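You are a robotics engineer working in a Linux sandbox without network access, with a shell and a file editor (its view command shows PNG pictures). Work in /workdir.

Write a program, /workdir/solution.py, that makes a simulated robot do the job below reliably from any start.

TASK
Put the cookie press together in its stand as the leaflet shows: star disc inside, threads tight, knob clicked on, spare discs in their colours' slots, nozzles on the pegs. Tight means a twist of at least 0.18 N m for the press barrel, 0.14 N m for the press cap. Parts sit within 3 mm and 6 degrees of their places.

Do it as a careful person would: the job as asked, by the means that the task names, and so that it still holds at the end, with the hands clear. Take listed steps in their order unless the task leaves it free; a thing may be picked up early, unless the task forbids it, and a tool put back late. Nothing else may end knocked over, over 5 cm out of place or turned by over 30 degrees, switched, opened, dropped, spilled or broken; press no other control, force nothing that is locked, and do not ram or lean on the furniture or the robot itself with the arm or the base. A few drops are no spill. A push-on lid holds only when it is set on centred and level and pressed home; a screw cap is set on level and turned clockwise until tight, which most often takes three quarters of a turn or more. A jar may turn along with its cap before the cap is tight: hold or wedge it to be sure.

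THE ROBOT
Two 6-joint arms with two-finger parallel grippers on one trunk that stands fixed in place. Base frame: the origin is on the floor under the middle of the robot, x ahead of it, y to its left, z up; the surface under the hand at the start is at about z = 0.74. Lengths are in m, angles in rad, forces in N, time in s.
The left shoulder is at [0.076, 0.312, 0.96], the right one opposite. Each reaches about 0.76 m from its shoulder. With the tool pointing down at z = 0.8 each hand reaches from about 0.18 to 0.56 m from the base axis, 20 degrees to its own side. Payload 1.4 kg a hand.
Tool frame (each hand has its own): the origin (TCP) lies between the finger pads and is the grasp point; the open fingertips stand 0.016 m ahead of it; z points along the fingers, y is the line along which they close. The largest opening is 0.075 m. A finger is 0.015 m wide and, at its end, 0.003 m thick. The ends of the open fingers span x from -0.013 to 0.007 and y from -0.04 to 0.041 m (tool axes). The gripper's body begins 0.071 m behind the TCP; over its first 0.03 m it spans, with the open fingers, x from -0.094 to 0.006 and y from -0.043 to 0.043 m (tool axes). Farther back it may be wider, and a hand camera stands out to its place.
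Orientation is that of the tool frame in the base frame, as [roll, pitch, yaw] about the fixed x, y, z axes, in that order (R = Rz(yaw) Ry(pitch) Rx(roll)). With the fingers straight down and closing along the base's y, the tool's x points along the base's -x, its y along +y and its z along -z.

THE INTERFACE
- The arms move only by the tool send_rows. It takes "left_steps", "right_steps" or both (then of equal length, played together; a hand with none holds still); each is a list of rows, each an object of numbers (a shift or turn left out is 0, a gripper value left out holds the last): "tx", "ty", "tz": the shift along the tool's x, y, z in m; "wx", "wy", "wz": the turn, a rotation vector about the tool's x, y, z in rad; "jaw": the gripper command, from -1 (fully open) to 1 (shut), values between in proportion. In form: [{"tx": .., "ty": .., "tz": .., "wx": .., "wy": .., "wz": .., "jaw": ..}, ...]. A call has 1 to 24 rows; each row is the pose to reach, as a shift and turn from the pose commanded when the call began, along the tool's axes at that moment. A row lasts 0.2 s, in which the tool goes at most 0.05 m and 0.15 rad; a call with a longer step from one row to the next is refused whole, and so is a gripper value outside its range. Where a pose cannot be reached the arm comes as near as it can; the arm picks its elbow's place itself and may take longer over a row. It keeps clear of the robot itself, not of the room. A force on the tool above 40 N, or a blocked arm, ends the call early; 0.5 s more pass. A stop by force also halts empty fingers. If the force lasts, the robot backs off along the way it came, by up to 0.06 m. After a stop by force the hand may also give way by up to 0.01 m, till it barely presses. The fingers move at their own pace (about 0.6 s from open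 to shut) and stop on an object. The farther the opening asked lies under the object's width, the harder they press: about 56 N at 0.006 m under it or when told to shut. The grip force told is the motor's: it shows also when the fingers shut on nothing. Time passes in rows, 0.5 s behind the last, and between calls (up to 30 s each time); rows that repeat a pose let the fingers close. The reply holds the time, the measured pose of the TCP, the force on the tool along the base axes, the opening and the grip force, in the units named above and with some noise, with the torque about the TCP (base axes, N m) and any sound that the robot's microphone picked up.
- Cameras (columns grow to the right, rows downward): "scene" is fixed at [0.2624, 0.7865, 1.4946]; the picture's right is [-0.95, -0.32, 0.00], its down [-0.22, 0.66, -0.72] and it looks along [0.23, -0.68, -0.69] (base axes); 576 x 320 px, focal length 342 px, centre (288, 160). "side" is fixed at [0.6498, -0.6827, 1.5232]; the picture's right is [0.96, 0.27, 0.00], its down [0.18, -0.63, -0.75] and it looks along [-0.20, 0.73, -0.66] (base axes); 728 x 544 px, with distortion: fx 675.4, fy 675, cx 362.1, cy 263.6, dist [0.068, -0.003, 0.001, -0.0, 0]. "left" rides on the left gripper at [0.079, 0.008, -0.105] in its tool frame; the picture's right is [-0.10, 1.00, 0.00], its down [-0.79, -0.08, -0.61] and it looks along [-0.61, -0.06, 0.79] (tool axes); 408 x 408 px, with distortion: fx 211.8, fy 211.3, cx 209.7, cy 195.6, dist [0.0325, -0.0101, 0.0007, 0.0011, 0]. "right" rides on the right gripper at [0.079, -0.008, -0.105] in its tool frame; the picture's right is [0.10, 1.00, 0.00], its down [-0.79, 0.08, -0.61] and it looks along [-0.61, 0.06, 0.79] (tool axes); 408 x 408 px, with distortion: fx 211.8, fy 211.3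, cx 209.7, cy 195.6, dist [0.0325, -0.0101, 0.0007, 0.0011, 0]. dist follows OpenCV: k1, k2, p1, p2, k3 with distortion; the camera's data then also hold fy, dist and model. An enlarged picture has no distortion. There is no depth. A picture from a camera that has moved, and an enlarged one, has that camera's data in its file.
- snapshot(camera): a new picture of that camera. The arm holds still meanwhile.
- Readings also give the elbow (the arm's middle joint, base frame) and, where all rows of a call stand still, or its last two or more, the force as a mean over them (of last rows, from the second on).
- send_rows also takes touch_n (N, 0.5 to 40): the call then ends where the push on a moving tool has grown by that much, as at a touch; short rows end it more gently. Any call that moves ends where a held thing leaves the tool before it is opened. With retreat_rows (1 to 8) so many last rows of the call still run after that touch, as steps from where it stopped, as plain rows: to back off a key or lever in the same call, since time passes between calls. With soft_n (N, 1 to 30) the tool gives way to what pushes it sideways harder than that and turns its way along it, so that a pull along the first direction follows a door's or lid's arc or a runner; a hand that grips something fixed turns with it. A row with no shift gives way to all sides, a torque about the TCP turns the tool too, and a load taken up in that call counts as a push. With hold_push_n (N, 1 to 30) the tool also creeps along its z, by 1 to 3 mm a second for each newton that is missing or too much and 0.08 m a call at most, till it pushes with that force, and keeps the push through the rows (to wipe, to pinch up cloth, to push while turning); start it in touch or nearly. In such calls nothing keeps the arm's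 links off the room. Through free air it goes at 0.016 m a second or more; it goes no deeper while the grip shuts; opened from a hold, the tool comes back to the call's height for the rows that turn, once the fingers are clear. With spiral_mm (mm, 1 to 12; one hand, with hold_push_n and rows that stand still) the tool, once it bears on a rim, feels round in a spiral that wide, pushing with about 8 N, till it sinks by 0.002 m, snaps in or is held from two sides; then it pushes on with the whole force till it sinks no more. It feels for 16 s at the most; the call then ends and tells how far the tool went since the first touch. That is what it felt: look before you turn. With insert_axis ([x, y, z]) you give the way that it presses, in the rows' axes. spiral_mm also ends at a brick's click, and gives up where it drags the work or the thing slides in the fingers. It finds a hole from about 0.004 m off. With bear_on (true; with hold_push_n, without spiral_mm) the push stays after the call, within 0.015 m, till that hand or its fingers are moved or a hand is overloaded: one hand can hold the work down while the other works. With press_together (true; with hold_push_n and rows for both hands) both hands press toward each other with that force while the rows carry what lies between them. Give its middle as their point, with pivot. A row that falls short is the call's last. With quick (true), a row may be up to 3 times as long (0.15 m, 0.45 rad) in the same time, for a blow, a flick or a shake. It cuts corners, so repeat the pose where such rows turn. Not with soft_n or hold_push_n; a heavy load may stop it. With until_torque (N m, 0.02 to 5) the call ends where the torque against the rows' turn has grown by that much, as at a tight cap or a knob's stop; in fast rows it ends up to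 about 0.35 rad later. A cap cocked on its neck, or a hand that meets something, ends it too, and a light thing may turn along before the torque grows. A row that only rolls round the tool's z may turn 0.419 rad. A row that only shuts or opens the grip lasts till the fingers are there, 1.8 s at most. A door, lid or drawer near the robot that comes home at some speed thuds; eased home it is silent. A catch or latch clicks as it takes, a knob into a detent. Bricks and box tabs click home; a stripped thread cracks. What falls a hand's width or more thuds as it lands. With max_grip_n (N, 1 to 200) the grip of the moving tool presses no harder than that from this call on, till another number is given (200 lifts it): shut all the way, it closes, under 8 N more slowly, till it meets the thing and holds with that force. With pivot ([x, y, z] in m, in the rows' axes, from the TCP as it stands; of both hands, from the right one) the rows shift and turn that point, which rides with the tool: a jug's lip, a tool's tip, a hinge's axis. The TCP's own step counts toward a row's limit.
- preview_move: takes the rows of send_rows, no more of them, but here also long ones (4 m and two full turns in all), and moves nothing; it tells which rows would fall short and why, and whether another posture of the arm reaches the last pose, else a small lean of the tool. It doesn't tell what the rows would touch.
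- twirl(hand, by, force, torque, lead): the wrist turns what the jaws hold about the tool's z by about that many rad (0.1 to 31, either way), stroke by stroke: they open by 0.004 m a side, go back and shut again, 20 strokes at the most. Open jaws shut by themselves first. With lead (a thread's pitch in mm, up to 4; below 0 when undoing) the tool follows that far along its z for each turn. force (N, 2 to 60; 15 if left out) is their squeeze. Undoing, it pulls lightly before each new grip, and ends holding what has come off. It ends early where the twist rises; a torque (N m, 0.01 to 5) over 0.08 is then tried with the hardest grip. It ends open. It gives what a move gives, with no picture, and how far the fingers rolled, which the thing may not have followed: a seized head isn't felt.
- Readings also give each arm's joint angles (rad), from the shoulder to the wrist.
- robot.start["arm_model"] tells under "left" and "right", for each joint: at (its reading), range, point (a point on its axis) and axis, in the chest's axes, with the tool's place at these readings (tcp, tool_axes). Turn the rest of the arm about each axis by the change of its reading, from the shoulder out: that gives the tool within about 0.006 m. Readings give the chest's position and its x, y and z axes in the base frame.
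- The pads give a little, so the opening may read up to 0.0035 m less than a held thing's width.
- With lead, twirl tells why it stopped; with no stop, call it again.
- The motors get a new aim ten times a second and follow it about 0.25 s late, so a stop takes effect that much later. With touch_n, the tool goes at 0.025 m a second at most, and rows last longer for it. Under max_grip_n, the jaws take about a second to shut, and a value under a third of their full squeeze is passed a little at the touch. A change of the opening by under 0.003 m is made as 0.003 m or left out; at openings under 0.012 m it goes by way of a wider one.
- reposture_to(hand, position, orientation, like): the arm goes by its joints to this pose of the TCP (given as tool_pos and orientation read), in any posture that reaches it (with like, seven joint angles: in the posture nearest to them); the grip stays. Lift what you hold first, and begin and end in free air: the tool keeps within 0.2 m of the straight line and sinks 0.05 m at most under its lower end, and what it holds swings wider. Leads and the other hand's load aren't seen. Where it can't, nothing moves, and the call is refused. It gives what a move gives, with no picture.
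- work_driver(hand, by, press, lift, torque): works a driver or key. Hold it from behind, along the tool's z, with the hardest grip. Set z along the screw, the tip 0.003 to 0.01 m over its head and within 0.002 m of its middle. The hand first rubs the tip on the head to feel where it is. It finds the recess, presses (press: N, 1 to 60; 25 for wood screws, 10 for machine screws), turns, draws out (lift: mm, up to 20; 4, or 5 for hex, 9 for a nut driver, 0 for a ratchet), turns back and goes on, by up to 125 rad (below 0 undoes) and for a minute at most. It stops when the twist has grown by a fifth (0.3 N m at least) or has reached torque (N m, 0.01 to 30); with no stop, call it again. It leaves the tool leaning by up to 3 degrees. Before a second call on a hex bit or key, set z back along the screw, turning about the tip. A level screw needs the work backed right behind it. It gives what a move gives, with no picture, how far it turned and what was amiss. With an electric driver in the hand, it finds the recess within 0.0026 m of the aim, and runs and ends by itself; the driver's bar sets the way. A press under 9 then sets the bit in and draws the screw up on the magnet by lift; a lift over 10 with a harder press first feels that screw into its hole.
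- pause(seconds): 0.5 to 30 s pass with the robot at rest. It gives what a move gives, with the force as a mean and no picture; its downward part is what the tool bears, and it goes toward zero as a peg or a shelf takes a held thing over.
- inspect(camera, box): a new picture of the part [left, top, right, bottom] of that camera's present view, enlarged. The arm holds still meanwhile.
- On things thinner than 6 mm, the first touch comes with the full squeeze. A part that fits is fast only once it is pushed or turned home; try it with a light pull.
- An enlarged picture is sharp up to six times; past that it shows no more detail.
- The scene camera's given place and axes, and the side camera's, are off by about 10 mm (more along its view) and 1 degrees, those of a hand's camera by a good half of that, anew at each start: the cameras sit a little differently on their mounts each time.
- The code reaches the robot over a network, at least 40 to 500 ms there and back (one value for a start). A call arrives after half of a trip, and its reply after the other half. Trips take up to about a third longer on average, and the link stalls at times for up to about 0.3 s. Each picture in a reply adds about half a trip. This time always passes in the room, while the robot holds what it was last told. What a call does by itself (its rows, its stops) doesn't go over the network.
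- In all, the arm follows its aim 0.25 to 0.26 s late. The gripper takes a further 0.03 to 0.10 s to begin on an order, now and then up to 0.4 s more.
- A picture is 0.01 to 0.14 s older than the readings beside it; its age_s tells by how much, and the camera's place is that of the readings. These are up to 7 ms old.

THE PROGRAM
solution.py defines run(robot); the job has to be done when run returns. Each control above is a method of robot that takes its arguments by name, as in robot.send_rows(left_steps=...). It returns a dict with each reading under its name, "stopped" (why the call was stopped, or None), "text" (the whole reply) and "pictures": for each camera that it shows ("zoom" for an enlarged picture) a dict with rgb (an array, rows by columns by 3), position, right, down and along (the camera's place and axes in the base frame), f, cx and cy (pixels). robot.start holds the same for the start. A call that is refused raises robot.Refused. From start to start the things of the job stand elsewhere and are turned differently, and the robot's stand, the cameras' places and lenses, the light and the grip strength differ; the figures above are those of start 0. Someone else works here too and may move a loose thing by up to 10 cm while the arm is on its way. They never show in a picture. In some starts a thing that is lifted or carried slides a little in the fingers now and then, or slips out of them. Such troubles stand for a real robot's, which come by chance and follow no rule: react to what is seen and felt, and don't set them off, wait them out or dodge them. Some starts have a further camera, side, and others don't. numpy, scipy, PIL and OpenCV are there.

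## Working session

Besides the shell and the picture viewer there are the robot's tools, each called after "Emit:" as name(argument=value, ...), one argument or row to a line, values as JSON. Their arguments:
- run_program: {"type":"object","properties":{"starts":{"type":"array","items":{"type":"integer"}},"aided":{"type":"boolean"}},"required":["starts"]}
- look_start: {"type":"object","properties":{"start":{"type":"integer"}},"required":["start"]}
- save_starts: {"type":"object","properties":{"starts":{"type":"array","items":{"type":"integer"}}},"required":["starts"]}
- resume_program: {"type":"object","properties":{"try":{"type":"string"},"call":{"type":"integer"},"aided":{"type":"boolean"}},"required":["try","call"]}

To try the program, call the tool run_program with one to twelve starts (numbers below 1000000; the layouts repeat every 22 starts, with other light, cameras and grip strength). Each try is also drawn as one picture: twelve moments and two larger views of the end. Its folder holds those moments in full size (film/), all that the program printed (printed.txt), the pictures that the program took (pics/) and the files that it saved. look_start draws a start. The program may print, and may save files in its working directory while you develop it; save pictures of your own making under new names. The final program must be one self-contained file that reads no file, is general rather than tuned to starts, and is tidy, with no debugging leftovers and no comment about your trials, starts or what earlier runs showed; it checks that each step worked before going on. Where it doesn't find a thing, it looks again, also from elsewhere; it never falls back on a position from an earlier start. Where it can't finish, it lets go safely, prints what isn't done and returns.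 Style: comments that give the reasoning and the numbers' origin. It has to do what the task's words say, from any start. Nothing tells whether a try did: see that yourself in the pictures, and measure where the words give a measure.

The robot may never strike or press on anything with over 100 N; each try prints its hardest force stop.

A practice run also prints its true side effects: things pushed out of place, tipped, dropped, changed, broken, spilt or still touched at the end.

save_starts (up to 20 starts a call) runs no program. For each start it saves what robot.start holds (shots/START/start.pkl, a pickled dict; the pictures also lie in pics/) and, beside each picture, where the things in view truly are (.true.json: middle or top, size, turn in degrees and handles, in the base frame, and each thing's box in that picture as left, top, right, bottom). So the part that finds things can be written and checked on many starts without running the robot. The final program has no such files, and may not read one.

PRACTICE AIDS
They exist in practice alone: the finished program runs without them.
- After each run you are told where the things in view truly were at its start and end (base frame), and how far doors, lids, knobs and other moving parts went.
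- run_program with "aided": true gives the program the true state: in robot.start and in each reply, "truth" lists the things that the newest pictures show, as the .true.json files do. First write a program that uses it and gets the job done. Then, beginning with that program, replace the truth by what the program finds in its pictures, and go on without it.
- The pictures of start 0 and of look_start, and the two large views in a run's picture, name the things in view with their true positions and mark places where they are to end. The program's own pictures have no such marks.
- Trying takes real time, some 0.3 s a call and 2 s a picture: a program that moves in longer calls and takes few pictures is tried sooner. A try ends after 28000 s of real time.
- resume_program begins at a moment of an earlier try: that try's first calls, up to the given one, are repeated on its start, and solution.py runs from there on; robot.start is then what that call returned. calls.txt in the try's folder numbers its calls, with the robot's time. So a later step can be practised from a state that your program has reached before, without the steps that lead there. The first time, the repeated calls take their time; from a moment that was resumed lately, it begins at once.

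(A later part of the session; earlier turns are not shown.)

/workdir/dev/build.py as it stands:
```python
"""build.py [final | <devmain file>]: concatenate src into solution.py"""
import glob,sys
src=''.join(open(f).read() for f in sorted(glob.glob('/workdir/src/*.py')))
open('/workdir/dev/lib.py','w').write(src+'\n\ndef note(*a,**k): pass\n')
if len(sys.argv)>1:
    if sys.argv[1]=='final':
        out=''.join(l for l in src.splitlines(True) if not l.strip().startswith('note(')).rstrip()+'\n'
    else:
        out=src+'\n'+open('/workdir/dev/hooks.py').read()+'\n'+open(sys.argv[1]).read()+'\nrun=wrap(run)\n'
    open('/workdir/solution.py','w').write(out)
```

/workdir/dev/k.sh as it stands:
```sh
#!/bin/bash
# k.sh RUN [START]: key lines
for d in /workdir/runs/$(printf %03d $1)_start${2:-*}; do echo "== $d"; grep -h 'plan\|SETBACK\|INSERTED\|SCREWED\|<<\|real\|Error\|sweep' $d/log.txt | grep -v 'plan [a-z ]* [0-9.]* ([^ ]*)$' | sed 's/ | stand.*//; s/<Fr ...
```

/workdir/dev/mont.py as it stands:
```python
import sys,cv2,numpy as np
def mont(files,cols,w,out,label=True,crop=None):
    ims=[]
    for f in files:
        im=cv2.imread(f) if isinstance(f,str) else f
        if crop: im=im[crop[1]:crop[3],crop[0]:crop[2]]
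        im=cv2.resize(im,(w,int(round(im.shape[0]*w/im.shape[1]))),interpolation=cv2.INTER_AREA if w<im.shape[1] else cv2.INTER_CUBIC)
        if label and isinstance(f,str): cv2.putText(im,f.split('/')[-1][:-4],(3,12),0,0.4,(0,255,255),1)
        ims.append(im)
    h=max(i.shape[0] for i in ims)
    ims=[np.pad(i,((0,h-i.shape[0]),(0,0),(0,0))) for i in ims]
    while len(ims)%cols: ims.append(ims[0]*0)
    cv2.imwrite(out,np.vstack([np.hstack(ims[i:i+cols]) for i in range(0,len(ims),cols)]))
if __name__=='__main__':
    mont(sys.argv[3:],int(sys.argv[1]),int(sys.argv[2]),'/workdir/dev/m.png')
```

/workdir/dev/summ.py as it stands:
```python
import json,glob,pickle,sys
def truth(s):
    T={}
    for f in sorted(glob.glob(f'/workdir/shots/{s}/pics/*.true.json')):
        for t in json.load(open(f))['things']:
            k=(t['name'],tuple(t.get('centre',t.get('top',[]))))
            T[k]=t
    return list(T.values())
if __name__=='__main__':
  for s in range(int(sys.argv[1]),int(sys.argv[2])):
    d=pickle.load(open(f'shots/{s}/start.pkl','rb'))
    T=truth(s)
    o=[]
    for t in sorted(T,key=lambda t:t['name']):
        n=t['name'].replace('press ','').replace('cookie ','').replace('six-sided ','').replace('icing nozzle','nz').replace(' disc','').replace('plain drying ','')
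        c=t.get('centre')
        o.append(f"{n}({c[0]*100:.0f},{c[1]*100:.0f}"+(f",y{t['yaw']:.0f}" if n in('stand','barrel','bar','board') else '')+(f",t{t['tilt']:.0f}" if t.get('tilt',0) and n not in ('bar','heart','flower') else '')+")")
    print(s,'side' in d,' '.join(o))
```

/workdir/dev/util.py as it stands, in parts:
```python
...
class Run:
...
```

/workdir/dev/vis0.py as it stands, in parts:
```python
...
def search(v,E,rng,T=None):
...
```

```bash
cd /workdir; cat src/20_vision.py; cat dev/world.py dev/lg.py dev/vw.py dev/pt.py
```

```text
# --------------------------------------------------------------------------
# Matching shapes to pictures. The metal parts mirror the wood, so their
# colours say little; their edges, with their directions, say a lot.
# --------------------------------------------------------------------------

DIRECTIONS = 12  # edge directions told apart in the coarse search


class View:
    """An enlarged (so undistorted) picture, with the camera's pose."""

    def __init__(self, picture, pose, blockers=()):
        self.rgb = np.ascontiguousarray(picture["rgb"], np.uint8)
        self.focal = picture["f"]
        self.centre = np.array([picture["cx"], picture["cy"]]) - 0.5  # to array indices
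        self.size = np.array(self.rgb.shape[1::-1])
        self.pose = pose
        self.blockers = list(blockers)  # the robot's links at that moment

    @property
    def eye(self):
        return self.pose[:3, 3]

    @cached_property
    def tones(self):
        """Log colours: a step in them is a contrast, whatever the light."""
        return np.log(cv2.GaussianBlur(self.rgb.astype(np.float32), (0, 0), 0.8) + 25)

    @cached_property
    def slopes(self):
        """Gradient of the channel that changes most, and the grain's share of it."""
        tones = cv2.GaussianBlur(self.tones, (0, 0), 0.7)
        gx, gy = (cv2.Sobel(tones, -1, *order) / 8 for order in ((1, 0), (0, 1)))
        best = (gx ** 2 + gy ** 2).argmax(2)[..., None]
        gx, gy = (np.take_along_axis(g, best, 2)[..., 0] for g in (gx, gy))
        return gx, gy, max(float(np.median(np.hypot(gx, gy))), 0.003)

    @cached_property
    def edge_distances(self):
        """For each direction, the distance in half pixels to the next such edge."""
        gx, gy, grain = self.slopes
        scaled = [(g / grain * 100).clip(-30000, 30000).astype(np.int16) for g in (gx, gy)]
        edges = cv2.Canny(*scaled, 250, 450, L2gradient=True) > 0
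        sector = np.arctan2(gx, -gy) / np.pi * DIRECTIONS
        maps = []
        for k in range(DIRECTIONS):
            off = np.abs((sector - k + DIRECTIONS / 2) % DIRECTIONS - DIRECTIONS / 2)
            maps.append(cv2.distanceTransform(np.uint8(~(edges & (off < 1.2))), cv2.DIST_L2, 3))
        return np.uint8(2 * np.minimum(maps, 127) + 0.5)

    def project(self, points):
        local = (points - self.eye) @ self.pose[:3, :3]
        return local[..., :2] / np.maximum(local[..., 2:], 1e-3) * self.focal + self.centre

    def ray(self, pixels):
        flat = (np.asarray(pixels, float) - self.centre) / self.focal
        return rotate(self.pose, np.concatenate([flat, np.ones_like(flat[..., :1])], axis=-1))

    def drop(self, pixels, height):
        """Where the rays through pixels reach a height."""
        ray = self.ray(pixels)
        return self.eye + ray * (height - self.eye[2]) / np.minimum(ray[..., 2:], -1e-3)

    def frames(self, points, border=3):
        pixels = self.project(points)
        return ((pixels > border) & (pixels < self.size - 1 - border)).all(-1)

    def shows(self, points, things=()):
        shown = self.frames(points)
        for thing in (*things, *self.blockers):
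            if shown.any():
                shown[shown] = ~thing.hides(self.eye, points[shown])
        return shown

    def scale(self, point):
        """Pixels per metre at a point."""
        return self.focal / max((point - self.eye) @ self.pose[:3, 2], 0.02)

    def sample(self, pixels):
        pixels = pixels.astype(np.float32)
        return cv2.remap(self.tones, pixels[..., 0], pixels[..., 1], cv2.INTER_LINEAR,
                         borderMode=cv2.BORDER_REPLICATE)

    def colours(self, points):
        return np.exp(self.sample(self.project(points)[None])[0]) - 25

    def nearness(self, pixels, sectors, reach):
        """1 on an edge of the right direction, falling to 0 at `reach` pixels."""
        x = (pixels[..., 0] + 0.5).astype(np.int32).clip(0, self.size[0] - 1)
        y = (pixels[..., 1] + 0.5).astype(np.int32).clip(0, self.size[1] - 1)
        return (1 - (self.edge_distances[sectors, y, x] / np.float32(2 * reach)) ** 2).clip(0)


def stitch(tiles):
    """One view from overlapping ones of the same camera pose, their exposures evened out."""
    focal = tiles[0].focal
    centre = np.max([view.centre * focal / view.focal for view in tiles], axis=0) - 8
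    extent = np.max([(view.size - view.centre) * focal / view.focal for view in tiles], axis=0) - 8
    size = (centre + extent).astype(int)
    total, weights = np.zeros((*size[::-1], 3), np.float32), np.full((*size[::-1], 1), 1e-9, np.float32)
    gains = []
    for view in tiles:
        warp = np.c_[np.eye(2), -view.centre] * focal / view.focal + np.c_[np.zeros((2, 2)), centre]
        rgb = cv2.warpAffine(np.float32(view.rgb), warp, size, borderMode=cv2.BORDER_REPLICATE)
        weight = cv2.warpAffine(np.float32(np.outer(*map(np.bartlett, view.size[::-1]))), warp, size)[..., None]
        shared = ((weight > 1e-3) & (weights > 1e-3))[..., 0]
        gains.append(np.median((total[shared] / weights[shared] + 1) / (rgb[shared] + 1), 0) if gains else np.ones(3))
        total += rgb * weight * np.float32(gains[-1])
        weights += weight
    rgb = (total / weights / np.median(gains, axis=0)).clip(0, 255)
    picture = {"rgb": rgb, "f": focal, "cx": centre[0] + 0.5, "cy": centre[1] + 0.5}
    return View(picture, tiles[0].pose, tiles[0].blockers)


class Trace:
    """The visible edges of a thing in one view, and how they move with it."""

    def __init__(self, view, thing, others=()):
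        points, along = thing.shape.outline(carry(inverse(thing.pose), view.eye))
        points, along = carry(thing.pose, points), rotate(thing.pose, along)
        shown = view.shows(points, [thing, *others])
        points, along = points[shown], along[shown]
        self.view, self.count, self.points = view, len(points), points
        self.share = shown.mean() if len(shown) else 0.0
        self.scale = view.scale(thing.middle)
        self.pixels = view.project(points)
        self.along = unit(view.project(points + 1e-5 * along) - self.pixels)
        self.across = self.along[:, ::-1] * (1, -1)
        angles = np.arctan2(self.along[:, 1], self.along[:, 0])
        self.sectors = np.round(angles / np.pi * DIRECTIONS).astype(int) % DIRECTIONS
        moves = [*np.eye(3), *(np.cross(axis, points - thing.middle) for axis in np.eye(3))]
        self.rates = np.stack([(view.project(points + 1e-6 * move) - self.pixels) * 1e6 for move in moves], -1)

    def offsets(self, reach):
        """Pixels across each edge to the likeliest step in the picture, or NaN."""
        steps = np.arange(-np.ceil(reach) - 1.5, np.ceil(reach) + 1.6, 0.5)
        line = self.pixels[:, None] + self.across[:, None] * steps[:, None]
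        before, on, after = (self.view.sample(line + k * self.along[:, None]) for k in (-1.5, 0, 1.5))
        tones = (before + on + after) / 3
        slope = np.linalg.norm(tones[:, 3:] - tones[:, :-3], axis=2) / 1.5
        sideways = np.linalg.norm((after - before)[:, 1:-2] + (after - before)[:, 2:-1], axis=2) / 6
        steps = steps[2:-3] + 0.25
        left, peak, right = slope[:, :-2], slope[:, 1:-1], slope[:, 2:]
        is_edge = (peak > left) & (peak >= right) & (peak > 3 * self.view.slopes[2])
        is_edge &= sideways[:, 1:-1] < 0.6 * peak
        merit = is_edge * np.minimum(peak, 0.1) ** 0.5 * np.exp(-1.4 * (steps / reach) ** 2)
        rows, best = np.arange(self.count), merit.argmax(1)
        left, peak, right = left[rows, best], peak[rows, best], right[rows, best]
        found = steps[best] + 0.25 * (left - right) / np.minimum(left - 2 * peak + right, -1e-9)
        return np.where(merit[rows, best] > 0, found, np.nan)


@dataclass
class Match:
    thing: Thing
    score: float  # share of the visible edge points that lie on an edge
    count: int  # visible edge points
    information: np.ndarray  # inverse covariance of a step about the middle


def displaced(thing, step):
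    """The thing shifted, and turned about its middle."""
    middle = shift(*thing.shape.middle)
    return thing.at(nudge(thing.pose @ middle, step) @ inverse(middle))


def traces_of(views, thing, others):
    return [trace for trace in (Trace(view, thing, others) for view in views) if trace.count >= 6]


def rough_step(traces, freedom, rounds):
    """Shrinking random search for the step that lays the edges on the picture's."""
    random = np.random.default_rng(0)
    rates = [(trace.rates @ freedom).astype(np.float32) for trace in traces]
    sway = [np.sqrt((rate ** 2).sum((1, 2)).mean()) for rate in rates]  # pixels
    best, cover = np.zeros((1, freedom.shape[1])), np.eye(freedom.shape[1]) * 1.3
    for k in range(rounds):
        steps = best[random.integers(len(best), size=1200)] + random.normal(size=(1200, len(cover))) @ cover
        steps = np.vstack([best, steps]).astype(np.float32)
        merit = 0
        for trace, rate, pixels in zip(traces, rates, sway):
            moved = trace.pixels.astype(np.float32) + np.tensordot(steps, rate, (1, 2))
            merit = merit + trace.view.nearness(moved, trace.sectors, max(2.5, pixels * 0.6 ** (k + 1))).sum(1)
        merit = merit / sum(trace.count for trace in traces) - 0.004 * dot(steps, steps)
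        best = steps[np.argsort(-merit)[:30]]
        cover = 0.6 * np.linalg.cholesky(np.cov(best.T) + 1e-4 * np.eye(len(cover))).T
    return best[:5].mean(0)


def match(views, thing, freedom, others=(), search=True):
    """Fit a thing's pose to pictures.

    `freedom` holds the standard deviations of the pose, or in its columns the
    steps, one standard deviation long, by which the thing may be off.
    """
    freedom = np.diag(freedom) if np.ndim(freedom) == 1 else freedom
    step = np.zeros(freedom.shape[1])
    nothing = Match(thing, 0.0, 0, np.zeros((6, 6)))
    if search:
        traces = traces_of(views, thing, others)
        if not traces:
            return nothing
        step = rough_step(traces, freedom, 6).astype(float)
    for reach in (6, 4, 2.5, 2):
        traces = traces_of(views, displaced(thing, freedom @ step), others)
        if not traces:
            return nothing
        # The shapes are good to about 0.25 mm, edges are found to 0.6 pixels.
        blur = [np.hypot(0.6, 0.25 * MM * trace.scale) for trace in traces]
        offsets = np.concatenate([t.offsets(reach * max(1, b)) / b for t, b in zip(traces, blur)])
        rates = np.vstack([np.einsum("ni,nij->nj", t.across, t.rates) / b for t, b in zip(traces, blur)])
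        found = np.isfinite(offsets)
        offsets, rates, start = offsets[found], rates[found], step
        lever = rates @ freedom
        for width in reach * np.array([0.8, 0.6, 0.45, 0.45, 0.45]):
            misfit = offsets - lever @ (step - start)
            # Neighbours along an edge err together, so four count as one.
            weight = 0.25 / (1 + (misfit / width) ** 2) ** 2
            normal = lever.T * weight @ lever + np.eye(len(step))
            step = step + np.linalg.solve(normal, lever.T @ (weight * misfit) - step)
    score = np.exp(-0.25 * misfit ** 2).sum() / len(found)
    return Match(displaced(thing, freedom @ step), score, len(found), rates.T * weight @ rates)


"""truth -> things (development only); exec'd with the library in scope"""
import sys;sys.path.insert(0,'/workdir/dev')
from summ import truth as saved_truth
import json as _json,glob as _glob,os as _os
NAMES={'six-sided press ring':'ring','star disc':'star disc','heart disc':'red disc','flower disc':'blue disc','bar disc':'green disc','press plunger':'plunger','press barrel':'barrel','press cap':'cap','press knob':'knob'}
def true_things(T):
    out={};nz=list(NOZZLES)
    for t in T:
        n=t['name']
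        if 'stand' in n: out['stand']=Thing('stand',STAND,shift(*t['centre'][:2],TABLE)@rz(t['yaw']*DEG))
        elif 'board' in n: n=n.replace('drying ','');out[n]=Thing(n,SLOTTED_BOARD if 'slot' in n else PLAIN_BOARD,shift(*t['centre'][:2],TABLE)@rz(t['yaw']*DEG))
        elif 'towel' in n: out['towel']=Thing('towel',Shape([prism(np.array([(-156,-89),(-131,-28),(-3,55),(110,60),(119,-80)]),0,55)]),shift(*t['centre'][:2],TABLE))
        elif 'nozzle' in n or n in NAMES:
            n=nz.pop(0) if 'nozzle' in n else NAMES[n];s=KINDS[n].shape
            out[n]=Thing(n,s,shift(*t['centre'])@rz(t['yaw']*DEG)@rx(t['tilt']*DEG)@shift(*-s.middle))
    return out
def show(n):
    if isinstance(n,Hold):
        g=n.grip;return f"{n.arm.side[0].upper()}{g.width*1000:.0f}/{180-np.degrees(np.arctan2(g.tool[0,2],g.tool[2,2]))%360:.0f}"
    return f"({n.middle[0]:.2f},{n.middle[1]:.2f},t{np.degrees(np.arccos(n.axis[2].clip(-1,1))):.0f})"
def layout(robot):
    st=[t for t in robot.start['truth'] if 'stand' in t['name']][0]
    for s in range(22):
        T=saved_truth(s);u=[t for t in T if 'stand' in t['name']][0]
        if np.allclose(u['centre'],st['centre'],atol=.002): return T
"""lg.py run start [from [to]]: the log, creeps condensed"""
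import sys,re,glob,numpy as np
f=glob.glob(f'/workdir/runs/{int(sys.argv[1]):03d}_start{sys.argv[2]}')[:1] or glob.glob(f'/workdir/runs/{int(sys.argv[1]):03d}_*');a=int(sys.argv[3]) if len(sys.argv)>3 else 0;b=int(sys.argv[4]) if len(sys.argv)>4 else 1e9
cur=[];n=0
def flush():
    if cur: A=np.array(cur);o=np.linalg.norm(A[:,1:4],axis=1);print(f'      creep x{len(A)} {A[0,0]:.0f}->{A[-1,0]:.1f} aside max {o[1:].max(initial=0):.1f} end {o[-1]:.1f} held {np.linalg.norm(A[-1,4:]):.1f}');cur.clear()
for l in open(f[0]+'/log.txt'):
    m=re.match(r'\[(\d+) \d+s\] *(.*)',l);last=n
    if m: n=int(m[1])
    if not a<=n<=b: continue
    if m and m[2].startswith('creep'):
        if n==last: flush()
        cur.append([float(x) for x in re.findall(r'-?\d+\.?\d*',m[2])])
    else: flush();print(re.sub(r'(\.\d\d\d)\d+',r'\1',l.rstrip())[:230])
flush()
"""vw.py run n1 n2 ...: recorded views with the fitted things"""
from util import *
r=Run(eval(sys.argv[1]));ims=[]
for n in sys.argv[2:]:
    rec=r.byn[int(n.rstrip('r'))];v=r.view(rec)
    ths=[Thing(a,KINDS[a].shape if a in KINDS else {'stand':STAND,'plain board':PLAIN_BOARD,'slotted board':SLOTTED_BOARD}[a],p) for a,p in rec.get('things',[]) if not n.endswith('r')]
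    im=draw(v,ths,2);cv2.putText(im,n,(5,30),0,1,(255,255,255),2);ims.append(im)
c=min(len(ims),3 if len(ims)<10 else 4);W=1500//max(c,2);ims=[cv2.resize(i,(W,W),interpolation=cv2.INTER_AREA) for i in ims];ims+=[ims[0]*0]*(-len(ims)%c)
cv2.imwrite('/workdir/dev/m.png',np.vstack([np.hstack(ims[i:i+c]) for i in range(0,len(ims),c)]))
from util import *
SH={'ring':'RING','disc':'DISC','nozzle':'NOZZLE','barrel':'BARREL','plunger':'PLUNGER','cap':'CAP','knob':'KNOB'}
def true_thing(t,off=(0,0,0)):
    k=t['name'].split()[-1]
    if k=='stand': return Thing('stand',STAND,shift(*off)@shift(*t['centre'][:2],TABLE)@rz(t['yaw']*DEG))
    if k not in SH: return None
    s=getattr(lib,SH[k])
    R=rz(t['yaw']*DEG)@rx(t['tilt']*DEG)
    return Thing(t['name'],s,shift(*off)@shift(*t['centre'])@R@shift(*-s.middle))
def hough(v,th,rs,zs,side=None):
    gx,gy,g=v.slopes;a=np.linspace(0,2*np.pi,120,endpoint=False)
    e=carry(inverse(th.pose),v.eye)
    if side: a=np.arctan2(e[1],e[0])+np.linspace(-1.1,1.1,60)+(np.pi if side<0 else 0)
    R,Z,A=np.meshgrid(rs,zs,a);P=np.stack([R*np.cos(A),R*np.sin(A),Z],-1).reshape(-1,3)*MM;Tn=np.stack([-np.sin(A),np.cos(A),0*A],-1).reshape(-1,3)
    u=v.project(carry(th.pose,P));t=unit(v.project(carry(th.pose,P+1e-5*Tn))-u)
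    u=u.astype(np.float32).reshape(len(zs),-1,2);t=t.reshape(len(zs),-1,2)
    X,Y=(cv2.remap(k,u[...,0],u[...,1],1) for k in(gx,gy))
    s=(np.abs(X*t[...,1]-Y*t[...,0])-np.abs(X*t[...,0]+Y*t[...,1])).clip(0)**.6
    return s.reshape(R.shape).mean(2)
def grid(im,r0,z1,k):
    im=im.copy()
    for r in range(int(r0),int(r0+im.shape[1]/k)+1):
        x=int((r-r0)*k);cv2.line(im,(x,0),(x,im.shape[0] if r%5==0 else 6),(110,110,110),1)
        if r%5==0: cv2.putText(im,str(r),(x+2,20),0,.45,(255,255,255))
    for z in range(int(z1-im.shape[0]/k),int(z1)+1):
        y=int((z1-z)*k);cv2.line(im,(0,y),(im.shape[1] if z%5==0 else 6,y),(110,110,110),1)
        if z%5==0: cv2.putText(im,str(z),(8,y-2),0,.45,(255,255,255))
    return im
def hmap(vs,ths,r0,r1,z0,z1,side=None,k=16):
    rs=np.arange(r0,r1,.125)+.0625;zs=np.arange(z1,z0,-.125)-.0625
    H=[hough(v,t,rs,zs,side) for v,t in zip(vs,ths)];H=[(h/h.max())**1.5*255 for h in H]
    im=np.dstack([H[0],H[-1],H[0]]).astype(np.uint8)
    return grid(cv2.resize(im,None,fx=k/8,fy=k/8),r0,z1,k)
def section(v,th,r,z0,z1,k=16):
    e=carry(inverse(th.pose),v.eye);s=unit(np.cross(UP,e));R,Z=np.meshgrid(np.arange(-r,r,1/k),np.arange(z1,z0,-1/k))
    u=v.project(carry(th.pose,((R[...,None]*s+Z[...,None]*UP)*MM).reshape(-1,3))).reshape(*R.shape,2).astype(np.float32)
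    im=cv2.remap(v.rgb[...,::-1].copy(),u[...,0],u[...,1],cv2.INTER_CUBIC).astype(float);m=np.median(im,(0,1));im=(128+(im-m)*2.5).clip(0,255).astype(np.uint8)
    return grid(im,-r,z1,k)
def fitted(r,n,T,fr=None):
    v=r.view(n);t=[t for t in T if t.get('centre')==v.rec['tag'][1]][0];th=true_thing(t,(-.015,-.006,0))
    m=match([v],th,spread(5,.7,.5,6) if fr is None else fr);m=match([v],m.thing,spread(2,.3,.5,2),search=False)
    print(n,t['name'],round(m.score,2),m.count,step_between(th.pose,m.thing.pose)/spread(1,1,1,1));return v,m.thing
def recal(r):
    b=Bench(Fake(r.start));b.things['stand']=Thing('stand',STAND,r.extra['stand'].copy());c=Calibration(b)
    for a in b.arms:
        rec=[v for v in r.views if v['side']==a.side][-1];a.model.mount=rec['mount'];c.sightings[a]=r.extra['sight'][a.side]
    return b,c
def pans(r):
    out=[]
    for rec in r.views:
        if rec['tag']=='pan':
            last=[v for v in r.views if v['side']==rec['side']][-1];a=r.arms[rec['side']];a.model.mount=last['mount'];a.model.set_errors(r.extra['errors'][a.side] if 'errors' in r.extra else last['errors'])
            out.append(r.view(rec,False))
    return out
def to_mine(r):
    st=true_thing([t for t in r.extra['T'] if 'stand' in t['name']][0]);return r.extra['stand']@inverse(st.pose)
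def closeups(r,word):
    out=[]
    for t in r.extra['T']:
        vs=[r.view(rec) for rec in r.views if isinstance(rec['tag'],tuple) and rec['tag'][1]==t.get('centre') and word in t['name']]
        if not vs: continue
        ths=[true_thing({**t,'yaw':y}) for y in (range(0,360,20) if 5<t['tilt']<175 and 'disc' not in t['name'] else [t['yaw']])]
        m=max((match(vs,th.at(to_mine(r)@th.pose),spread(4,1.5,1.5,7)) for th in ths),key=lambda m:m.score)
        ms=[match([v],m.thing,spread(1.5,1,.5,1)) for v in vs];print(r.no,t['name'],t['tilt'],round(m.score,2),[round(float(m.score),2) for m in ms],(m.thing.middle-carry(to_mine(r),t['centre']))*1000,(ms[0].thing.middle-ms[1].thing.middle)*1000)
        out.append((vs,[m.thing for m in ms]))
    return out
def bundle(make,P,data,rounds=4,freedom=spread(3,3,1,1),prior=2.):
    """data: list of [view, pose, others]"""
    keys=list(P);P0=dict(P)
    for it in range(rounds):
        S=make(**P);Ss=[make(**{**P,k:P[k]+.002}) for k in keys];N=np.eye(len(keys))/prior**2;g=np.array([P0[k]-P[k] for k in keys])/prior**2;sc=[]
        for d in data:
            v,pose,others=d;m=match([v],Thing('x',S,pose),freedom,others,search=it==0);d[1]=pose=m.thing.pose;sc.append(m.score)
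            if m.count<10: continue
            e=carry(inverse(pose),v.eye);p=S.outline(e)[0];ps=[s.outline(e)[0] for s in Ss]
            if any(len(x)!=len(p) for x in ps): continue
            t=Trace(v,m.thing,others);sh=v.shows(carry(pose,p),[m.thing,*others]);b=np.hypot(.6,.25e-3*t.scale)
            A=np.stack([dot(v.project(carry(pose,x[sh]))-t.pixels,t.across)/.002 for x in ps],1)/b;B=np.einsum('ni,nij->nj',t.across,t.rates)*freedom/b
            o=t.offsets((4 if it<2 else 2.5)*max(1,b))/b;f=np.isfinite(o);A,B,o=A[f],B[f],o[f];w=.25/(1+(o/(3 if it<2 else 1.5))**2)**2
            Bi=np.linalg.inv(B.T*w@B+np.eye(6));C=A.T*w@B;N+=A.T*w@A-C@Bi@C.T;g+=A.T@(w*o)-C@Bi@(B.T@(w*o))
        st=np.linalg.solve(N,g);P={k:P[k]+s for k,s in zip(keys,st)};print(it,round(np.mean(sc),3),end=' ')
    print({k:f'{P[k]:.2f}~{s:.2f}' for k,s in zip(keys,np.sqrt(np.diag(np.linalg.inv(N))))});return P
def regpans(r):
    b,c=recal(r)
    for a in b.arms: a.model.set_errors(r.extra['errors'][a.side])
    recs=[x for x in r.views if x['tag']=='pan'];V=pans(r)
    for rec,v in zip(recs,V):
        a=b.arms[rec['side']=='right'];a.readings.update(rec['readings']);st=b.things['stand']
        f=match([v],st,about(v.eye-st.middle)*spread(3,3,.9,.9));f=match([v],f.thing,spread(3,3,2,1))
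        if f.score>.45 and f.count>150: c.add(a,v,f)
    c.fit();st=b.things['stand']
    for rec,v in zip(recs,V):
        v.pose=b.arms[rec['side']=='right'].model.camera(rec['q']);f=match([v],st,about(v.eye-st.middle)*spread(.7,.7,.2,.2))
        if f.score>.45: v.pose=st.pose@inverse(f.thing.pose)@v.pose
    r.extra['stand']=st.pose
    return V,b
```

```bash
cd /workdir; bash dev/k.sh 32; python3 dev/lg.py 32 22 583 700; free -m; du -sh runs; df -h /workdir | tail -1
```

```text
== /workdir/runs/032_start22
[107] plan red disc 0.2716 R2/180 (0.52,0.18,t90)
[172] INSERTED red disc [ 1.4 0.5 0. -0. -0. 0.6] heart [0.533, 0.176, 0.781] y-155 t90
[173] plan blue disc 2.2775 R47/-60 L2/180 (0.54,0.15,t90)
[192] plan blue disc 1.4299 L2/180 (0.54,0.15,t90)
[258] INSERTED blue disc [-1.2 0. -0.4 0. 0. 0.3] flower [0.544, 0.145, 0.781] y25 t90
[259] plan green disc 0.2542 R2/180 (0.55,0.12,t90)
[308] INSERTED green disc [-1.4 -0.7 -0.5 -0.1 -0.1 -0.6] bar disc [0.558, 0.115, 0.781] y-156 t90
[309] plan first nozzle 0.0405 L25/15 (0.41,0.06,t0)
[356] INSERTED first nozzle [-1.2 0.1 -0. -0. 0.4 -0. ]
[357] plan second nozzle 0.029 L25/15 (0.37,0.04,t0)
[416] INSERTED second nozzle [-1.2 0.8 0. -0.3 0.1 0. ]
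[417] plan third nozzle 0.0294 L25/15 (0.37,0.10,t0)
[469] INSERTED third nozzle [ 1.1 -1. 0.2 0.2 -0.1 -0. ]
[470] plan ring 0.0333 L58/15 (0.46,0.11,t0)
[536] INSERTED ring [0.5 0.5 0.1 0.1 0.3 0.8] ring [0.466, 0.109, 0.768] y145 t0
[537] plan star disc 1.6117 R47/30 (0.46,0.11,t0)
[582] INSERTED star disc [-0.2 1. -0.1 0.5 -0.2 -0. ] star disc [0.466, 0.109, 0.762] y-174 t0
[583] plan barrel 0.6269 L48/-60 (0.46,0.11,t0)
[606] SETBACK barrel no free way for the right arm [ 1717 in watch>,  1206 in go>,  1199 in route>]
[676] SETBACK barrel no free way for the left arm [ 1815 in show_barrel>,  1206 in go>,  1199 in route>]
ValueError: attempt to get argmin of an empty sequence
[726] real 1804 in calls 1449
== /workdir/runs/032_start24
[104] plan red disc 0.1685 R2/180 (0.50,0.10,t90)
[159] INSERTED red disc [-1.5 -1. -0.2 -0.1 -0. 0.7] heart [0.513, 0.104, 0.781] y15 t90
[160] plan blue disc 0.191 R2/180 (0.51,0.07,t90)
[213] INSERTED blue disc [-0.7 -1.1 -0.3 -0.4 -0.1 0.2] flower [0.522, 0.072, 0.782] y-165 t90
[214] plan green disc 0.1517 R2/180 (0.52,0.04,t90)
[266] INSERTED green disc [ 1. 0.4 -0.7 0.1 0. 0.3] bar disc [0.532, 0.041, 0.781] y15 t90
[267] plan first nozzle 0.0773 L25/15 (0.37,0.01,t0)
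[330] INSERTED first nozzle [-0.4 0.7 -0.2 -0.5 -0.6 -0. ]
[331] plan second nozzle 0.0376 L25/15 (0.33,-0.00,t0)
[378] INSERTED second nozzle [-0.6 0.9 0.2 -0.3 -0.2 -0. ]
[379] plan third nozzle 0.0284 L25/15 (0.33,0.05,t0)
[431] INSERTED third nozzle [-1. 0.1 -0.2 -0.6 -0.2 -0. ]
[432] plan ring 0.0346 L58/15 (0.42,0.04,t0)
[483] INSERTED ring [ 0.6 0.4 -0.1 0.5 0.2 0.1] ring [0.438, 0.051, 0.768] y75 t0
[484] plan star disc 0.369 R47/0 (0.42,0.04,t0)
[540] INSERTED star disc [-0.3 0.3 -0.5 -1.1 -2. -0. ] star disc [0.438, 0.05, 0.762] y164 t0
[541] plan barrel 0.4033 L48/-52 (0.42,0.04,t0)
[607] INSERTED barrel [-0.6 -1. 6.2 0.3 -0.1 0. ] barrel [0.437, 0.049, 0.811] y48 t0
[607] sweep 0.5928 left 29 15.0929
[788] SCREWED barrel [ 0.1 -0.2 0. 0. -0. 0. ] barrel [0.438, 0.05, 0.805] y40 t0
[789] plan plunger 0.185 R9/30 (0.42,0.04,t0)
[882] INSERTED plunger [-0.2 -0.3 0.3 0.1 -0.3 0. ] plunger [0.438, 0.05, 0.82] y103 t0
[883] plan cap 0.1117 L58/15 (0.42,0.04,t0)
[953] INSERTED cap [-0.2 -0.4 6.1 -0. 0.2 -0. ] cap [0.438, 0.05, 0.85] y-107 t0
[953] sweep 0.5991 left 29 7.5931
[1134] SCREWED cap [ 0. -0. -0. 0. -0.2 0. ] cap [0.438, 0.05, 0.844] y-108 t0
[1135] plan knob 0.1445 R38/30 (0.42,0.05,t0)
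[1200]    << send_rows heard: snap
[1208] INSERTED knob [ 0.3 -0.1 0.1 1. -1.5 0. ] knob [0.438, 0.051, 0.877] y150 t0
[1266] real 2634 in calls 2378
[583 696s] CHECKPOINT barrel
[583 696s] plan barrel 0.626 L48/-60 (0.46,0.11,t0)
[586 707s] spot barrel 1 0.930 192 [-4.2 0.8 3.5 -0.6 -0.3 -0.1]
      creep x4 14->0.4 aside max 2.3 end 0.9 held 0.0
[590 710s] spot barrel 1 0.937 192 [-0.7 2.3 0.6 0. 0. 0.3]
      creep x9 27->0.6 aside max 2.2 end 1.3 held 0.0
[600 721s] gripped 0.047 0.048 27.8
[602 723s] spot barrel 1 0.951 191 [-0.9 -2. 2.7 0.1 -0.1 0.2]
[604 729s] arrow 0.340 0.162
[606 738s] SETBACK barrel no free way for the right arm [<FrameSummary file solution.py, line 1717 in watch>, <FrameSummary file solution.py, line 1206 in go>, <FrameSummary file solution.py, line 1199 in route>]
[644 770s]   guesses [81.9]
[644 770s] found stand 0.819 [458.1 109. 756.1] [ 0. 0. 10.]
[644 770s]   guesses [82.8]
[644 770s] found leaflet 0.828 [806.9 110.6 872.6] [ 0. -0. 10.]
[644 770s]   guesses [83.6]
[644 770s] found first board 0.836 [ 551.9 -155.4 744.5] [ 0. -0. 10.]
[644 770s]   guesses [80.7]
[644 770s] found second board 0.807 [509.7 378.6 744.8] [ 0. -0. 10.]
[644 770s]   guesses [79.3 25.2]
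[644 770s] found plunger 0.793 [598.2 -59.9 806.3] [-0. -0. 10.]
[644 770s]   guesses [72.2 71.8]
[644 770s] found ring 0.722 [458.8 109.4 767.9] [ 0.1 -0.2 10. ]
[644 770s]   guesses [36.4 14.2]
[644 770s]   guesses [29.9 28.1 26.7 25. 23.4 22.7 19.3 16.9]
[644 770s]   guesses [40.3 34.6 34.2 32.8 29.4 28.8 28.1 25.9]
[644 770s] found cap 0.403 [ 547.6 -208.6 764.9] [-3.9 0.4 -9.2]
[653 807s]   guesses [35.7 14.2]
[653 807s]   guesses [30.6 27.6 27.6 26.7 24.6 24.5 23.4 23.1]
[653 807s]   guesses [32.2 30.8 30.8 28.7 28.1 27.9 26.5 25.4]
[653 807s] found cap 0.357 [ 547.7 -208.8 764.7] [-3.9 0.3 -9.2]
[663 849s]   guesses [34.2 33.4 14.2]
[663 849s]   guesses [26.3 25.1 24.5 24.5 24.3 23.2 22.6 21.2]
[663 849s]   guesses [31.5 29.3 26.6 24.7 24.4 23.1 21.2 3.4]
[663 849s] found cap 0.342 [ 547.8 -208.4 763.5] [-4.3 0.3 -9. ]
[673 892s]   guesses [34.2 33.4 31.5 14.2]
[673 892s]   guesses [26.3 25.4 25.1 24.5 24.5 24.3 24. 23.2]
[673 892s]   guesses [29.3 26.6 24.7 24.5 24.4 23.1 21.2 9.8]
[673 892s] found cap 0.342 [ 547.8 -208.4 763.5] [-4.3 0.3 -9. ]
[673 892s]   guesses [ 86.4 86.3 0. 0. 0. -11.3]
[673 892s] found red disc 0.864 [525. 176.6 781.4] [ 4.3 -9. -0.1]
[673 892s]   guesses [ 87.4 87.4 0. 0. 0. -11.3]
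[673 892s] found green disc 0.874 [550.2 115.5 781.5] [ 4.1 -9.1 -0.1]
[673 892s]   guesses [ 87.7 87.5 1.3 0. 0. -11.3]
[673 892s] found blue disc 0.877 [536.5 145.9 781.3] [ 4.3 -9. -0. ]
[673 892s]   guesses [ 97.1 96.8 0. 0. 0. -11.3]
[673 892s] found star disc 0.971 [458. 110.2 762. ] [-0.1 0.1 10. ]
[673 892s]   guesses [78.7 4.3]
[673 892s] found knob 0.787 [ 458.3 -105.4 760.9] [ 0.9 0. 10. ]
[673 892s]   guesses [72.9 72.6]
[673 892s] found first nozzle 0.729 [412.3 61.9 779.1] [-0.2 -0.1 10. ]
[673 892s]   guesses [70.4 70.2]
[673 892s] found second nozzle 0.703 [371.6 43.4 778.9] [-0.2 -0.2 10. ]
[673 892s]   guesses [73.7 72.9]
[673 892s] found third nozzle 0.737 [370.7 95.8 778.9] [-0.1 -0. 10. ]
[674 925s] CHECKPOINT barrel
[676 930s] arrow 0.262 0.182
[676 930s] SETBACK barrel no free way for the left arm [<FrameSummary file solution.py, line 1815 in show_barrel>, <FrameSummary file solution.py, line 1206 in go>, <FrameSummary file solution.py, line 1199 in route>]
               total        used        free      shared  buff/cache   available
Mem:            3984         330        3718          13         118        3653
Swap:              0           0           0
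1.1G	runs
/dev/vda        252G  2.7G   79G   4% /
```

```bash
cd /workdir/dev; cat > t27.py <<'E'
from util import *
r=Run((32,22))
last={}
for n,name,k,o in r.log:
    for t in o.get('truth') or []:
        key=t['name']
        if 'nozzle' in key or 'centre' not in t: continue
        v=(tuple(t['centre']),t.get('tilt'))
        if key not in last or np.linalg.norm(np.subtract(v[0],last[key][0]))>.004 and key in('press cap','press barrel','press knob','press plunger') : print(n,key,v)
        last[key]=v
print([(v['n'],v['side']) for v in r.views if v['n']>580])
E
python3 t27.py; grep -n 'found cap' ../runs/032_start22/log.txt | head -1
```

```text
1 cookie press stand ((0.466, 0.108, 0.756), 0)
1 six-sided press ring ((0.439, 0.327, 0.76), 0)
1 star disc ((0.485, -0.21, 0.761), 0)
1 heart disc ((0.535, -0.21, 0.773), 90)
1 flower disc ((0.615, -0.216, 0.773), 90)
1 bar disc ((0.575, -0.213, 0.773), 90)
1 press plunger ((0.606, -0.061, 0.806), 0)
1 press barrel ((0.568, 0.479, 0.774), 90)
1 press cap ((0.622, 0.326, 0.758), 0)
1 press knob ((0.467, -0.107, 0.763), 0)
1 striped tea towel ((0.57, -0.38, 0.763), None)
1 plain drying board ((0.518, 0.378, 0.745), 0)
16 cookie press leaflet ((0.797, 0.1, 0.873), 0)
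18 slotted drying board ((0.559, -0.157, 0.752), 0)
324 press barrel ((0.563, 0.477, 0.774), 90)
601 press barrel ((0.564, 0.478, 0.809), 90)
605 press barrel ((0.519, 0.248, 1.006), 82)
606 press barrel ((0.485, 0.103, 1.022), 43)
607 press barrel ((0.304, 0.407, 1.064), 80)
609 press barrel ((0.304, 0.145, 1.058), 76)
618 press barrel ((0.305, 0.407, 1.065), 81)
665 press barrel ((0.598, 0.318, 0.943), 35)
677 press barrel ((0.303, 0.407, 1.064), 81)
679 press barrel ((0.303, 0.145, 1.056), 76)
688 press barrel ((0.304, 0.406, 1.064), 81)
715 press barrel ((0.597, 0.347, 0.925), 88)
[(581, 'left'), (582, 'right'), (586, 'left'), (590, 'left'), (602, 'left'), (604, 'right'), (617, 'left'), (626, 'left'), (635, 'right'), (644, 'right'), (653, 'right'), (663, 'right'), (673, 'left'), (676, 'right'), (687, 'left'), (696, 'left'), (705, 'right'), (714, 'right'), (723, 'left'), (726, 'right')]
49:[106 156s] found cap 0.7601 [614.6 327.5 758.4] [ 0.1 0.1 10. ]
```

```bash
cd /workdir/dev; python3 vw.py "(32,22)" 586r 602r 604r 676r 726r 590r
```

```text
(no output)
```

View /workdir/dev/m.png

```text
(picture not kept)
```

```bash
cd /workdir; for d in runs/03[012]* runs/016* runs/02[0-9]*; do echo $d $(tail -1 $d/log.txt); done; cat dev/t12.py
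```

```text
runs/030_start2 [856 951s] real 710 in calls 701
runs/031_start22 [28 44s] real 40 in calls 37
runs/031_start23 [97 111s] real 103 in calls 96
runs/031_start25 [98 110s] real 108 in calls 100
runs/031_start26 [99 138s] real 123 in calls 115
runs/031_start27 [101 150s] real 134 in calls 126
runs/031_start28 [97 111s] real 106 in calls 99
runs/032_start22 [726 1035s] real 1804 in calls 1449
runs/032_start24 [1266 1360s] real 2634 in calls 2378
runs/016_start13 [132 186s] real 154 in calls 145
runs/016_start3 [142 228s] real 177 in calls 168
runs/016_start5 [139 233s] real 176 in calls 167
runs/016_start7 [136 196s] real 154 in calls 146
runs/020_start1 [246 259s] real 164 in calls 163
runs/020_start2 [246 215s] real 140 in calls 140
runs/020_start4 [246 202s] real 133 in calls 132
runs/021_start1 [176 216s] real 137 in calls 136
runs/021_start2 [177 186s] real 121 in calls 120
runs/022_start2 [231 295s] real 284 in calls 274
runs/023_start2 [388 461s] real 474 in calls 201
runs/024_start2 [233 298s] real 4 in calls 2
runs/025_start2 [431 531s] real 340 in calls 335
runs/026_start2 [482 569s] real 422 in calls 115
runs/027_start2 [635 678s] real 332 in calls 271
runs/028_start2 [471 540s] real 103 in calls 98
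runs/029_start2 [554 608s] real 270 in calls 179
from pt import *
exec(open('world.py').read())
def _show(n):
    if isinstance(n,Hold):
        g=n.grip;return f"{n.arm.side[0].upper()}{g.width*1000:.0f}/{180-np.degrees(np.arctan2(g.tool[0,2],g.tool[2,2]))%360:.0f}"
    return f"({n.middle[0]:.2f},{n.middle[1]:.2f},t{np.degrees(np.arccos(n.axis[2].clip(-1,1))):.0f})"
if __name__=='__main__':
  for s in map(int,sys.argv[1:]):
    b=Bench(Fake(pickle.load(open(f'../shots/{s}/start.pkl','rb'))));b.things=true_things(truth(s));p=Planner(b);o=[];t0=time.time()
    for name,seat in SEATS.items():
        goal=b.things[name].at(b.things['stand'].pose@seat.pose)
        path,cost=p.plan(b.things[name],goal.at(shift(z=.025)@goal.pose) if name=='star disc' else goal)
        o.append(f"{name[:3]} {cost:.1f} "+'>'.join(map(show,path[:-1])));b.things[name]=goal
    print(s,f'{time.time()-t0:.0f}s',' | '.join(o))
```

```bash
cd /workdir; grep found runs/032_start24/log.txt | tail -16 | cut -c1-100; cat runs/032_start2[24]/log.txt | grep ' spot ' | python3 -c "
import sys,re,collections
d=collections.defaultdict(list)
for l in sys.stdin:
    m=re.search(r'spot ([a-z ]+) (\d) ([\d.]+) (\d+)',l);d[m[1].split()[-1]].append(float(m[3]))
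for k,v in d.items(): v.sort();print(k,len(v),[round(x,2) for x in v[:6]],v[len(v)//2])"; grep -h arrow runs/031*/log.txt runs/032*/log.txt | head -20; cat dev/t26.py
```

```text
[1246 1252s] found stand 0.8222 [422.4 45.1 756.2] [-0. 0. 10.]
[1246 1252s] found leaflet 0.8944 [771.5 63.1 872.6] [ 0. -0. 10.]
[1246 1252s] found first board 0.845 [523.3 347. 744.9] [-0. -0. 10.]
[1246 1252s] found second board 0.8152 [ 511.4 -216.7 744.9] [-0. -0. 10.]
[1246 1252s] found barrel 0.4077 [422.4 45. 805.8] [ 0. -0.1 10. ]
[1255 1287s] found barrel 0.4879 [422.4 45. 805.8] [ 0. -0.1 10. ]
[1265 1325s] found barrel 0.6146 [422.4 45. 805.8] [-0. -0. 10.]
[1265 1325s] found ring 0.7982 [422.3 44.8 768.5] [ 0.1 -0. 10. ]
[1265 1325s] found cap 0.738 [422.2 44.9 844.9] [-0. -0. 10.]
[1265 1325s] found red disc 0.8685 [497.7 98.4 782.1] [ 2.4 -9.7 -0.3]
[1265 1325s] found green disc 0.8764 [516.6 35.6 781.7] [ 2.5 -9.7 -0. ]
[1265 1325s] found blue disc 0.8894 [506.5 66.4 781.8] [ 2.5 -9.7 -0.1]
[1265 1325s] found knob 0.7546 [422.5 45. 875.4] [ 0.4 -0. 10. ]
[1265 1325s] found first nozzle 0.7764 [370.1 7.4 778.9] [ 0. -0.1 10. ]
[1265 1325s] found second nozzle 0.7842 [326.2 -4. 778.7] [-0.1 -0.2 10. ]
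[1265 1325s] found third nozzle 0.7897 [332.2 48.9 778.8] [-0.1 0. 10. ]
disc 57 [0.43, 0.63, 0.72, 0.74, 0.76, 0.81] 0.8775
stand 120 [0.69, 0.7, 0.71, 0.72, 0.72, 0.73] 0.8197
nozzle 41 [0.68, 0.7, 0.7, 0.76, 0.78, 0.78] 0.849
ring 17 [0.8, 0.82, 0.83, 0.83, 0.84, 0.86] 0.8745
barrel 21 [0.81, 0.84, 0.87, 0.88, 0.89, 0.89] 0.9061
plunger 8 [0.75, 0.8, 0.81, 0.81, 0.82, 0.85] 0.8152
cap 18 [0.74, 0.77, 0.78, 0.78, 0.78, 0.78] 0.7944
knob 8 [0.63, 0.66, 0.66, 0.67, 0.73, 0.75] 0.7346
[106 156s] arrow 0.2754 0.1867
[106 156s] arrow 0.2559 0.4724
[106 156s] arrow 0.0 0.0
[106 156s] arrow 0.0 0.0
[604 729s] arrow 0.3408 0.1627
[676 930s] arrow 0.262 0.1829
[726 1035s] arrow 0.1198 0.2386
[103 130s] arrow 0.3316 0.899
[103 130s] arrow 0.3167 0.8815
[103 130s] arrow 0.0 0.0
[103 130s] arrow 0.1162 0.2593
from pt import *
np.set_printoptions(precision=0,suppress=True,linewidth=220)
L=[];lib.note=lambda *a,**k:L.append(' '.join('%.0f'%x for x in sorted(a[-1])[::-1][:4]))
ims=[]
for key in eval(sys.argv[1]):
    r=Run(key);V,b=regpans(r);M=to_mine(r);T=r.extra['T'];del b.things['unexplored'];S=Survey(b);S.views=V
    def rep(n,t0):
        if n not in b.things: print(key,n,'MISSING',L);L.clear();return
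        th=b.things[n];d=min((np.linalg.norm(carry(M,t['centre'])-th.middle),t['name'],t.get('tilt')) for t in T)
        print(key[1],n,'%.0fs'%(time.time()-t0),'%.1f'%(d[0]*1000),d[1].split()[-1],d[2],round(angle_between(th.axis,UP)/DEG),' / '.join(L));L.clear()
    t0=time.time();S.find_furniture();rep(BOARDS[0],t0);rep(BOARDS[1],t0)
    for n,k in KINDS.items():
        t0=time.time();S.find_part(n,[b.things['stand'].pose@SEATS[n].pose]);rep(n,t0)
    S.find_towel();c=b.things['towel'].corners-carry(M,[t for t in T if 'towel' in t['name']][0]['centre']);print('towel',c.min(0)*1000,c.max(0)*1000,len(c))
    pickle.dump({n:t.pose for n,t in b.things.items()},open(f'/tmp/found{key[1]}.pkl','wb'))
```

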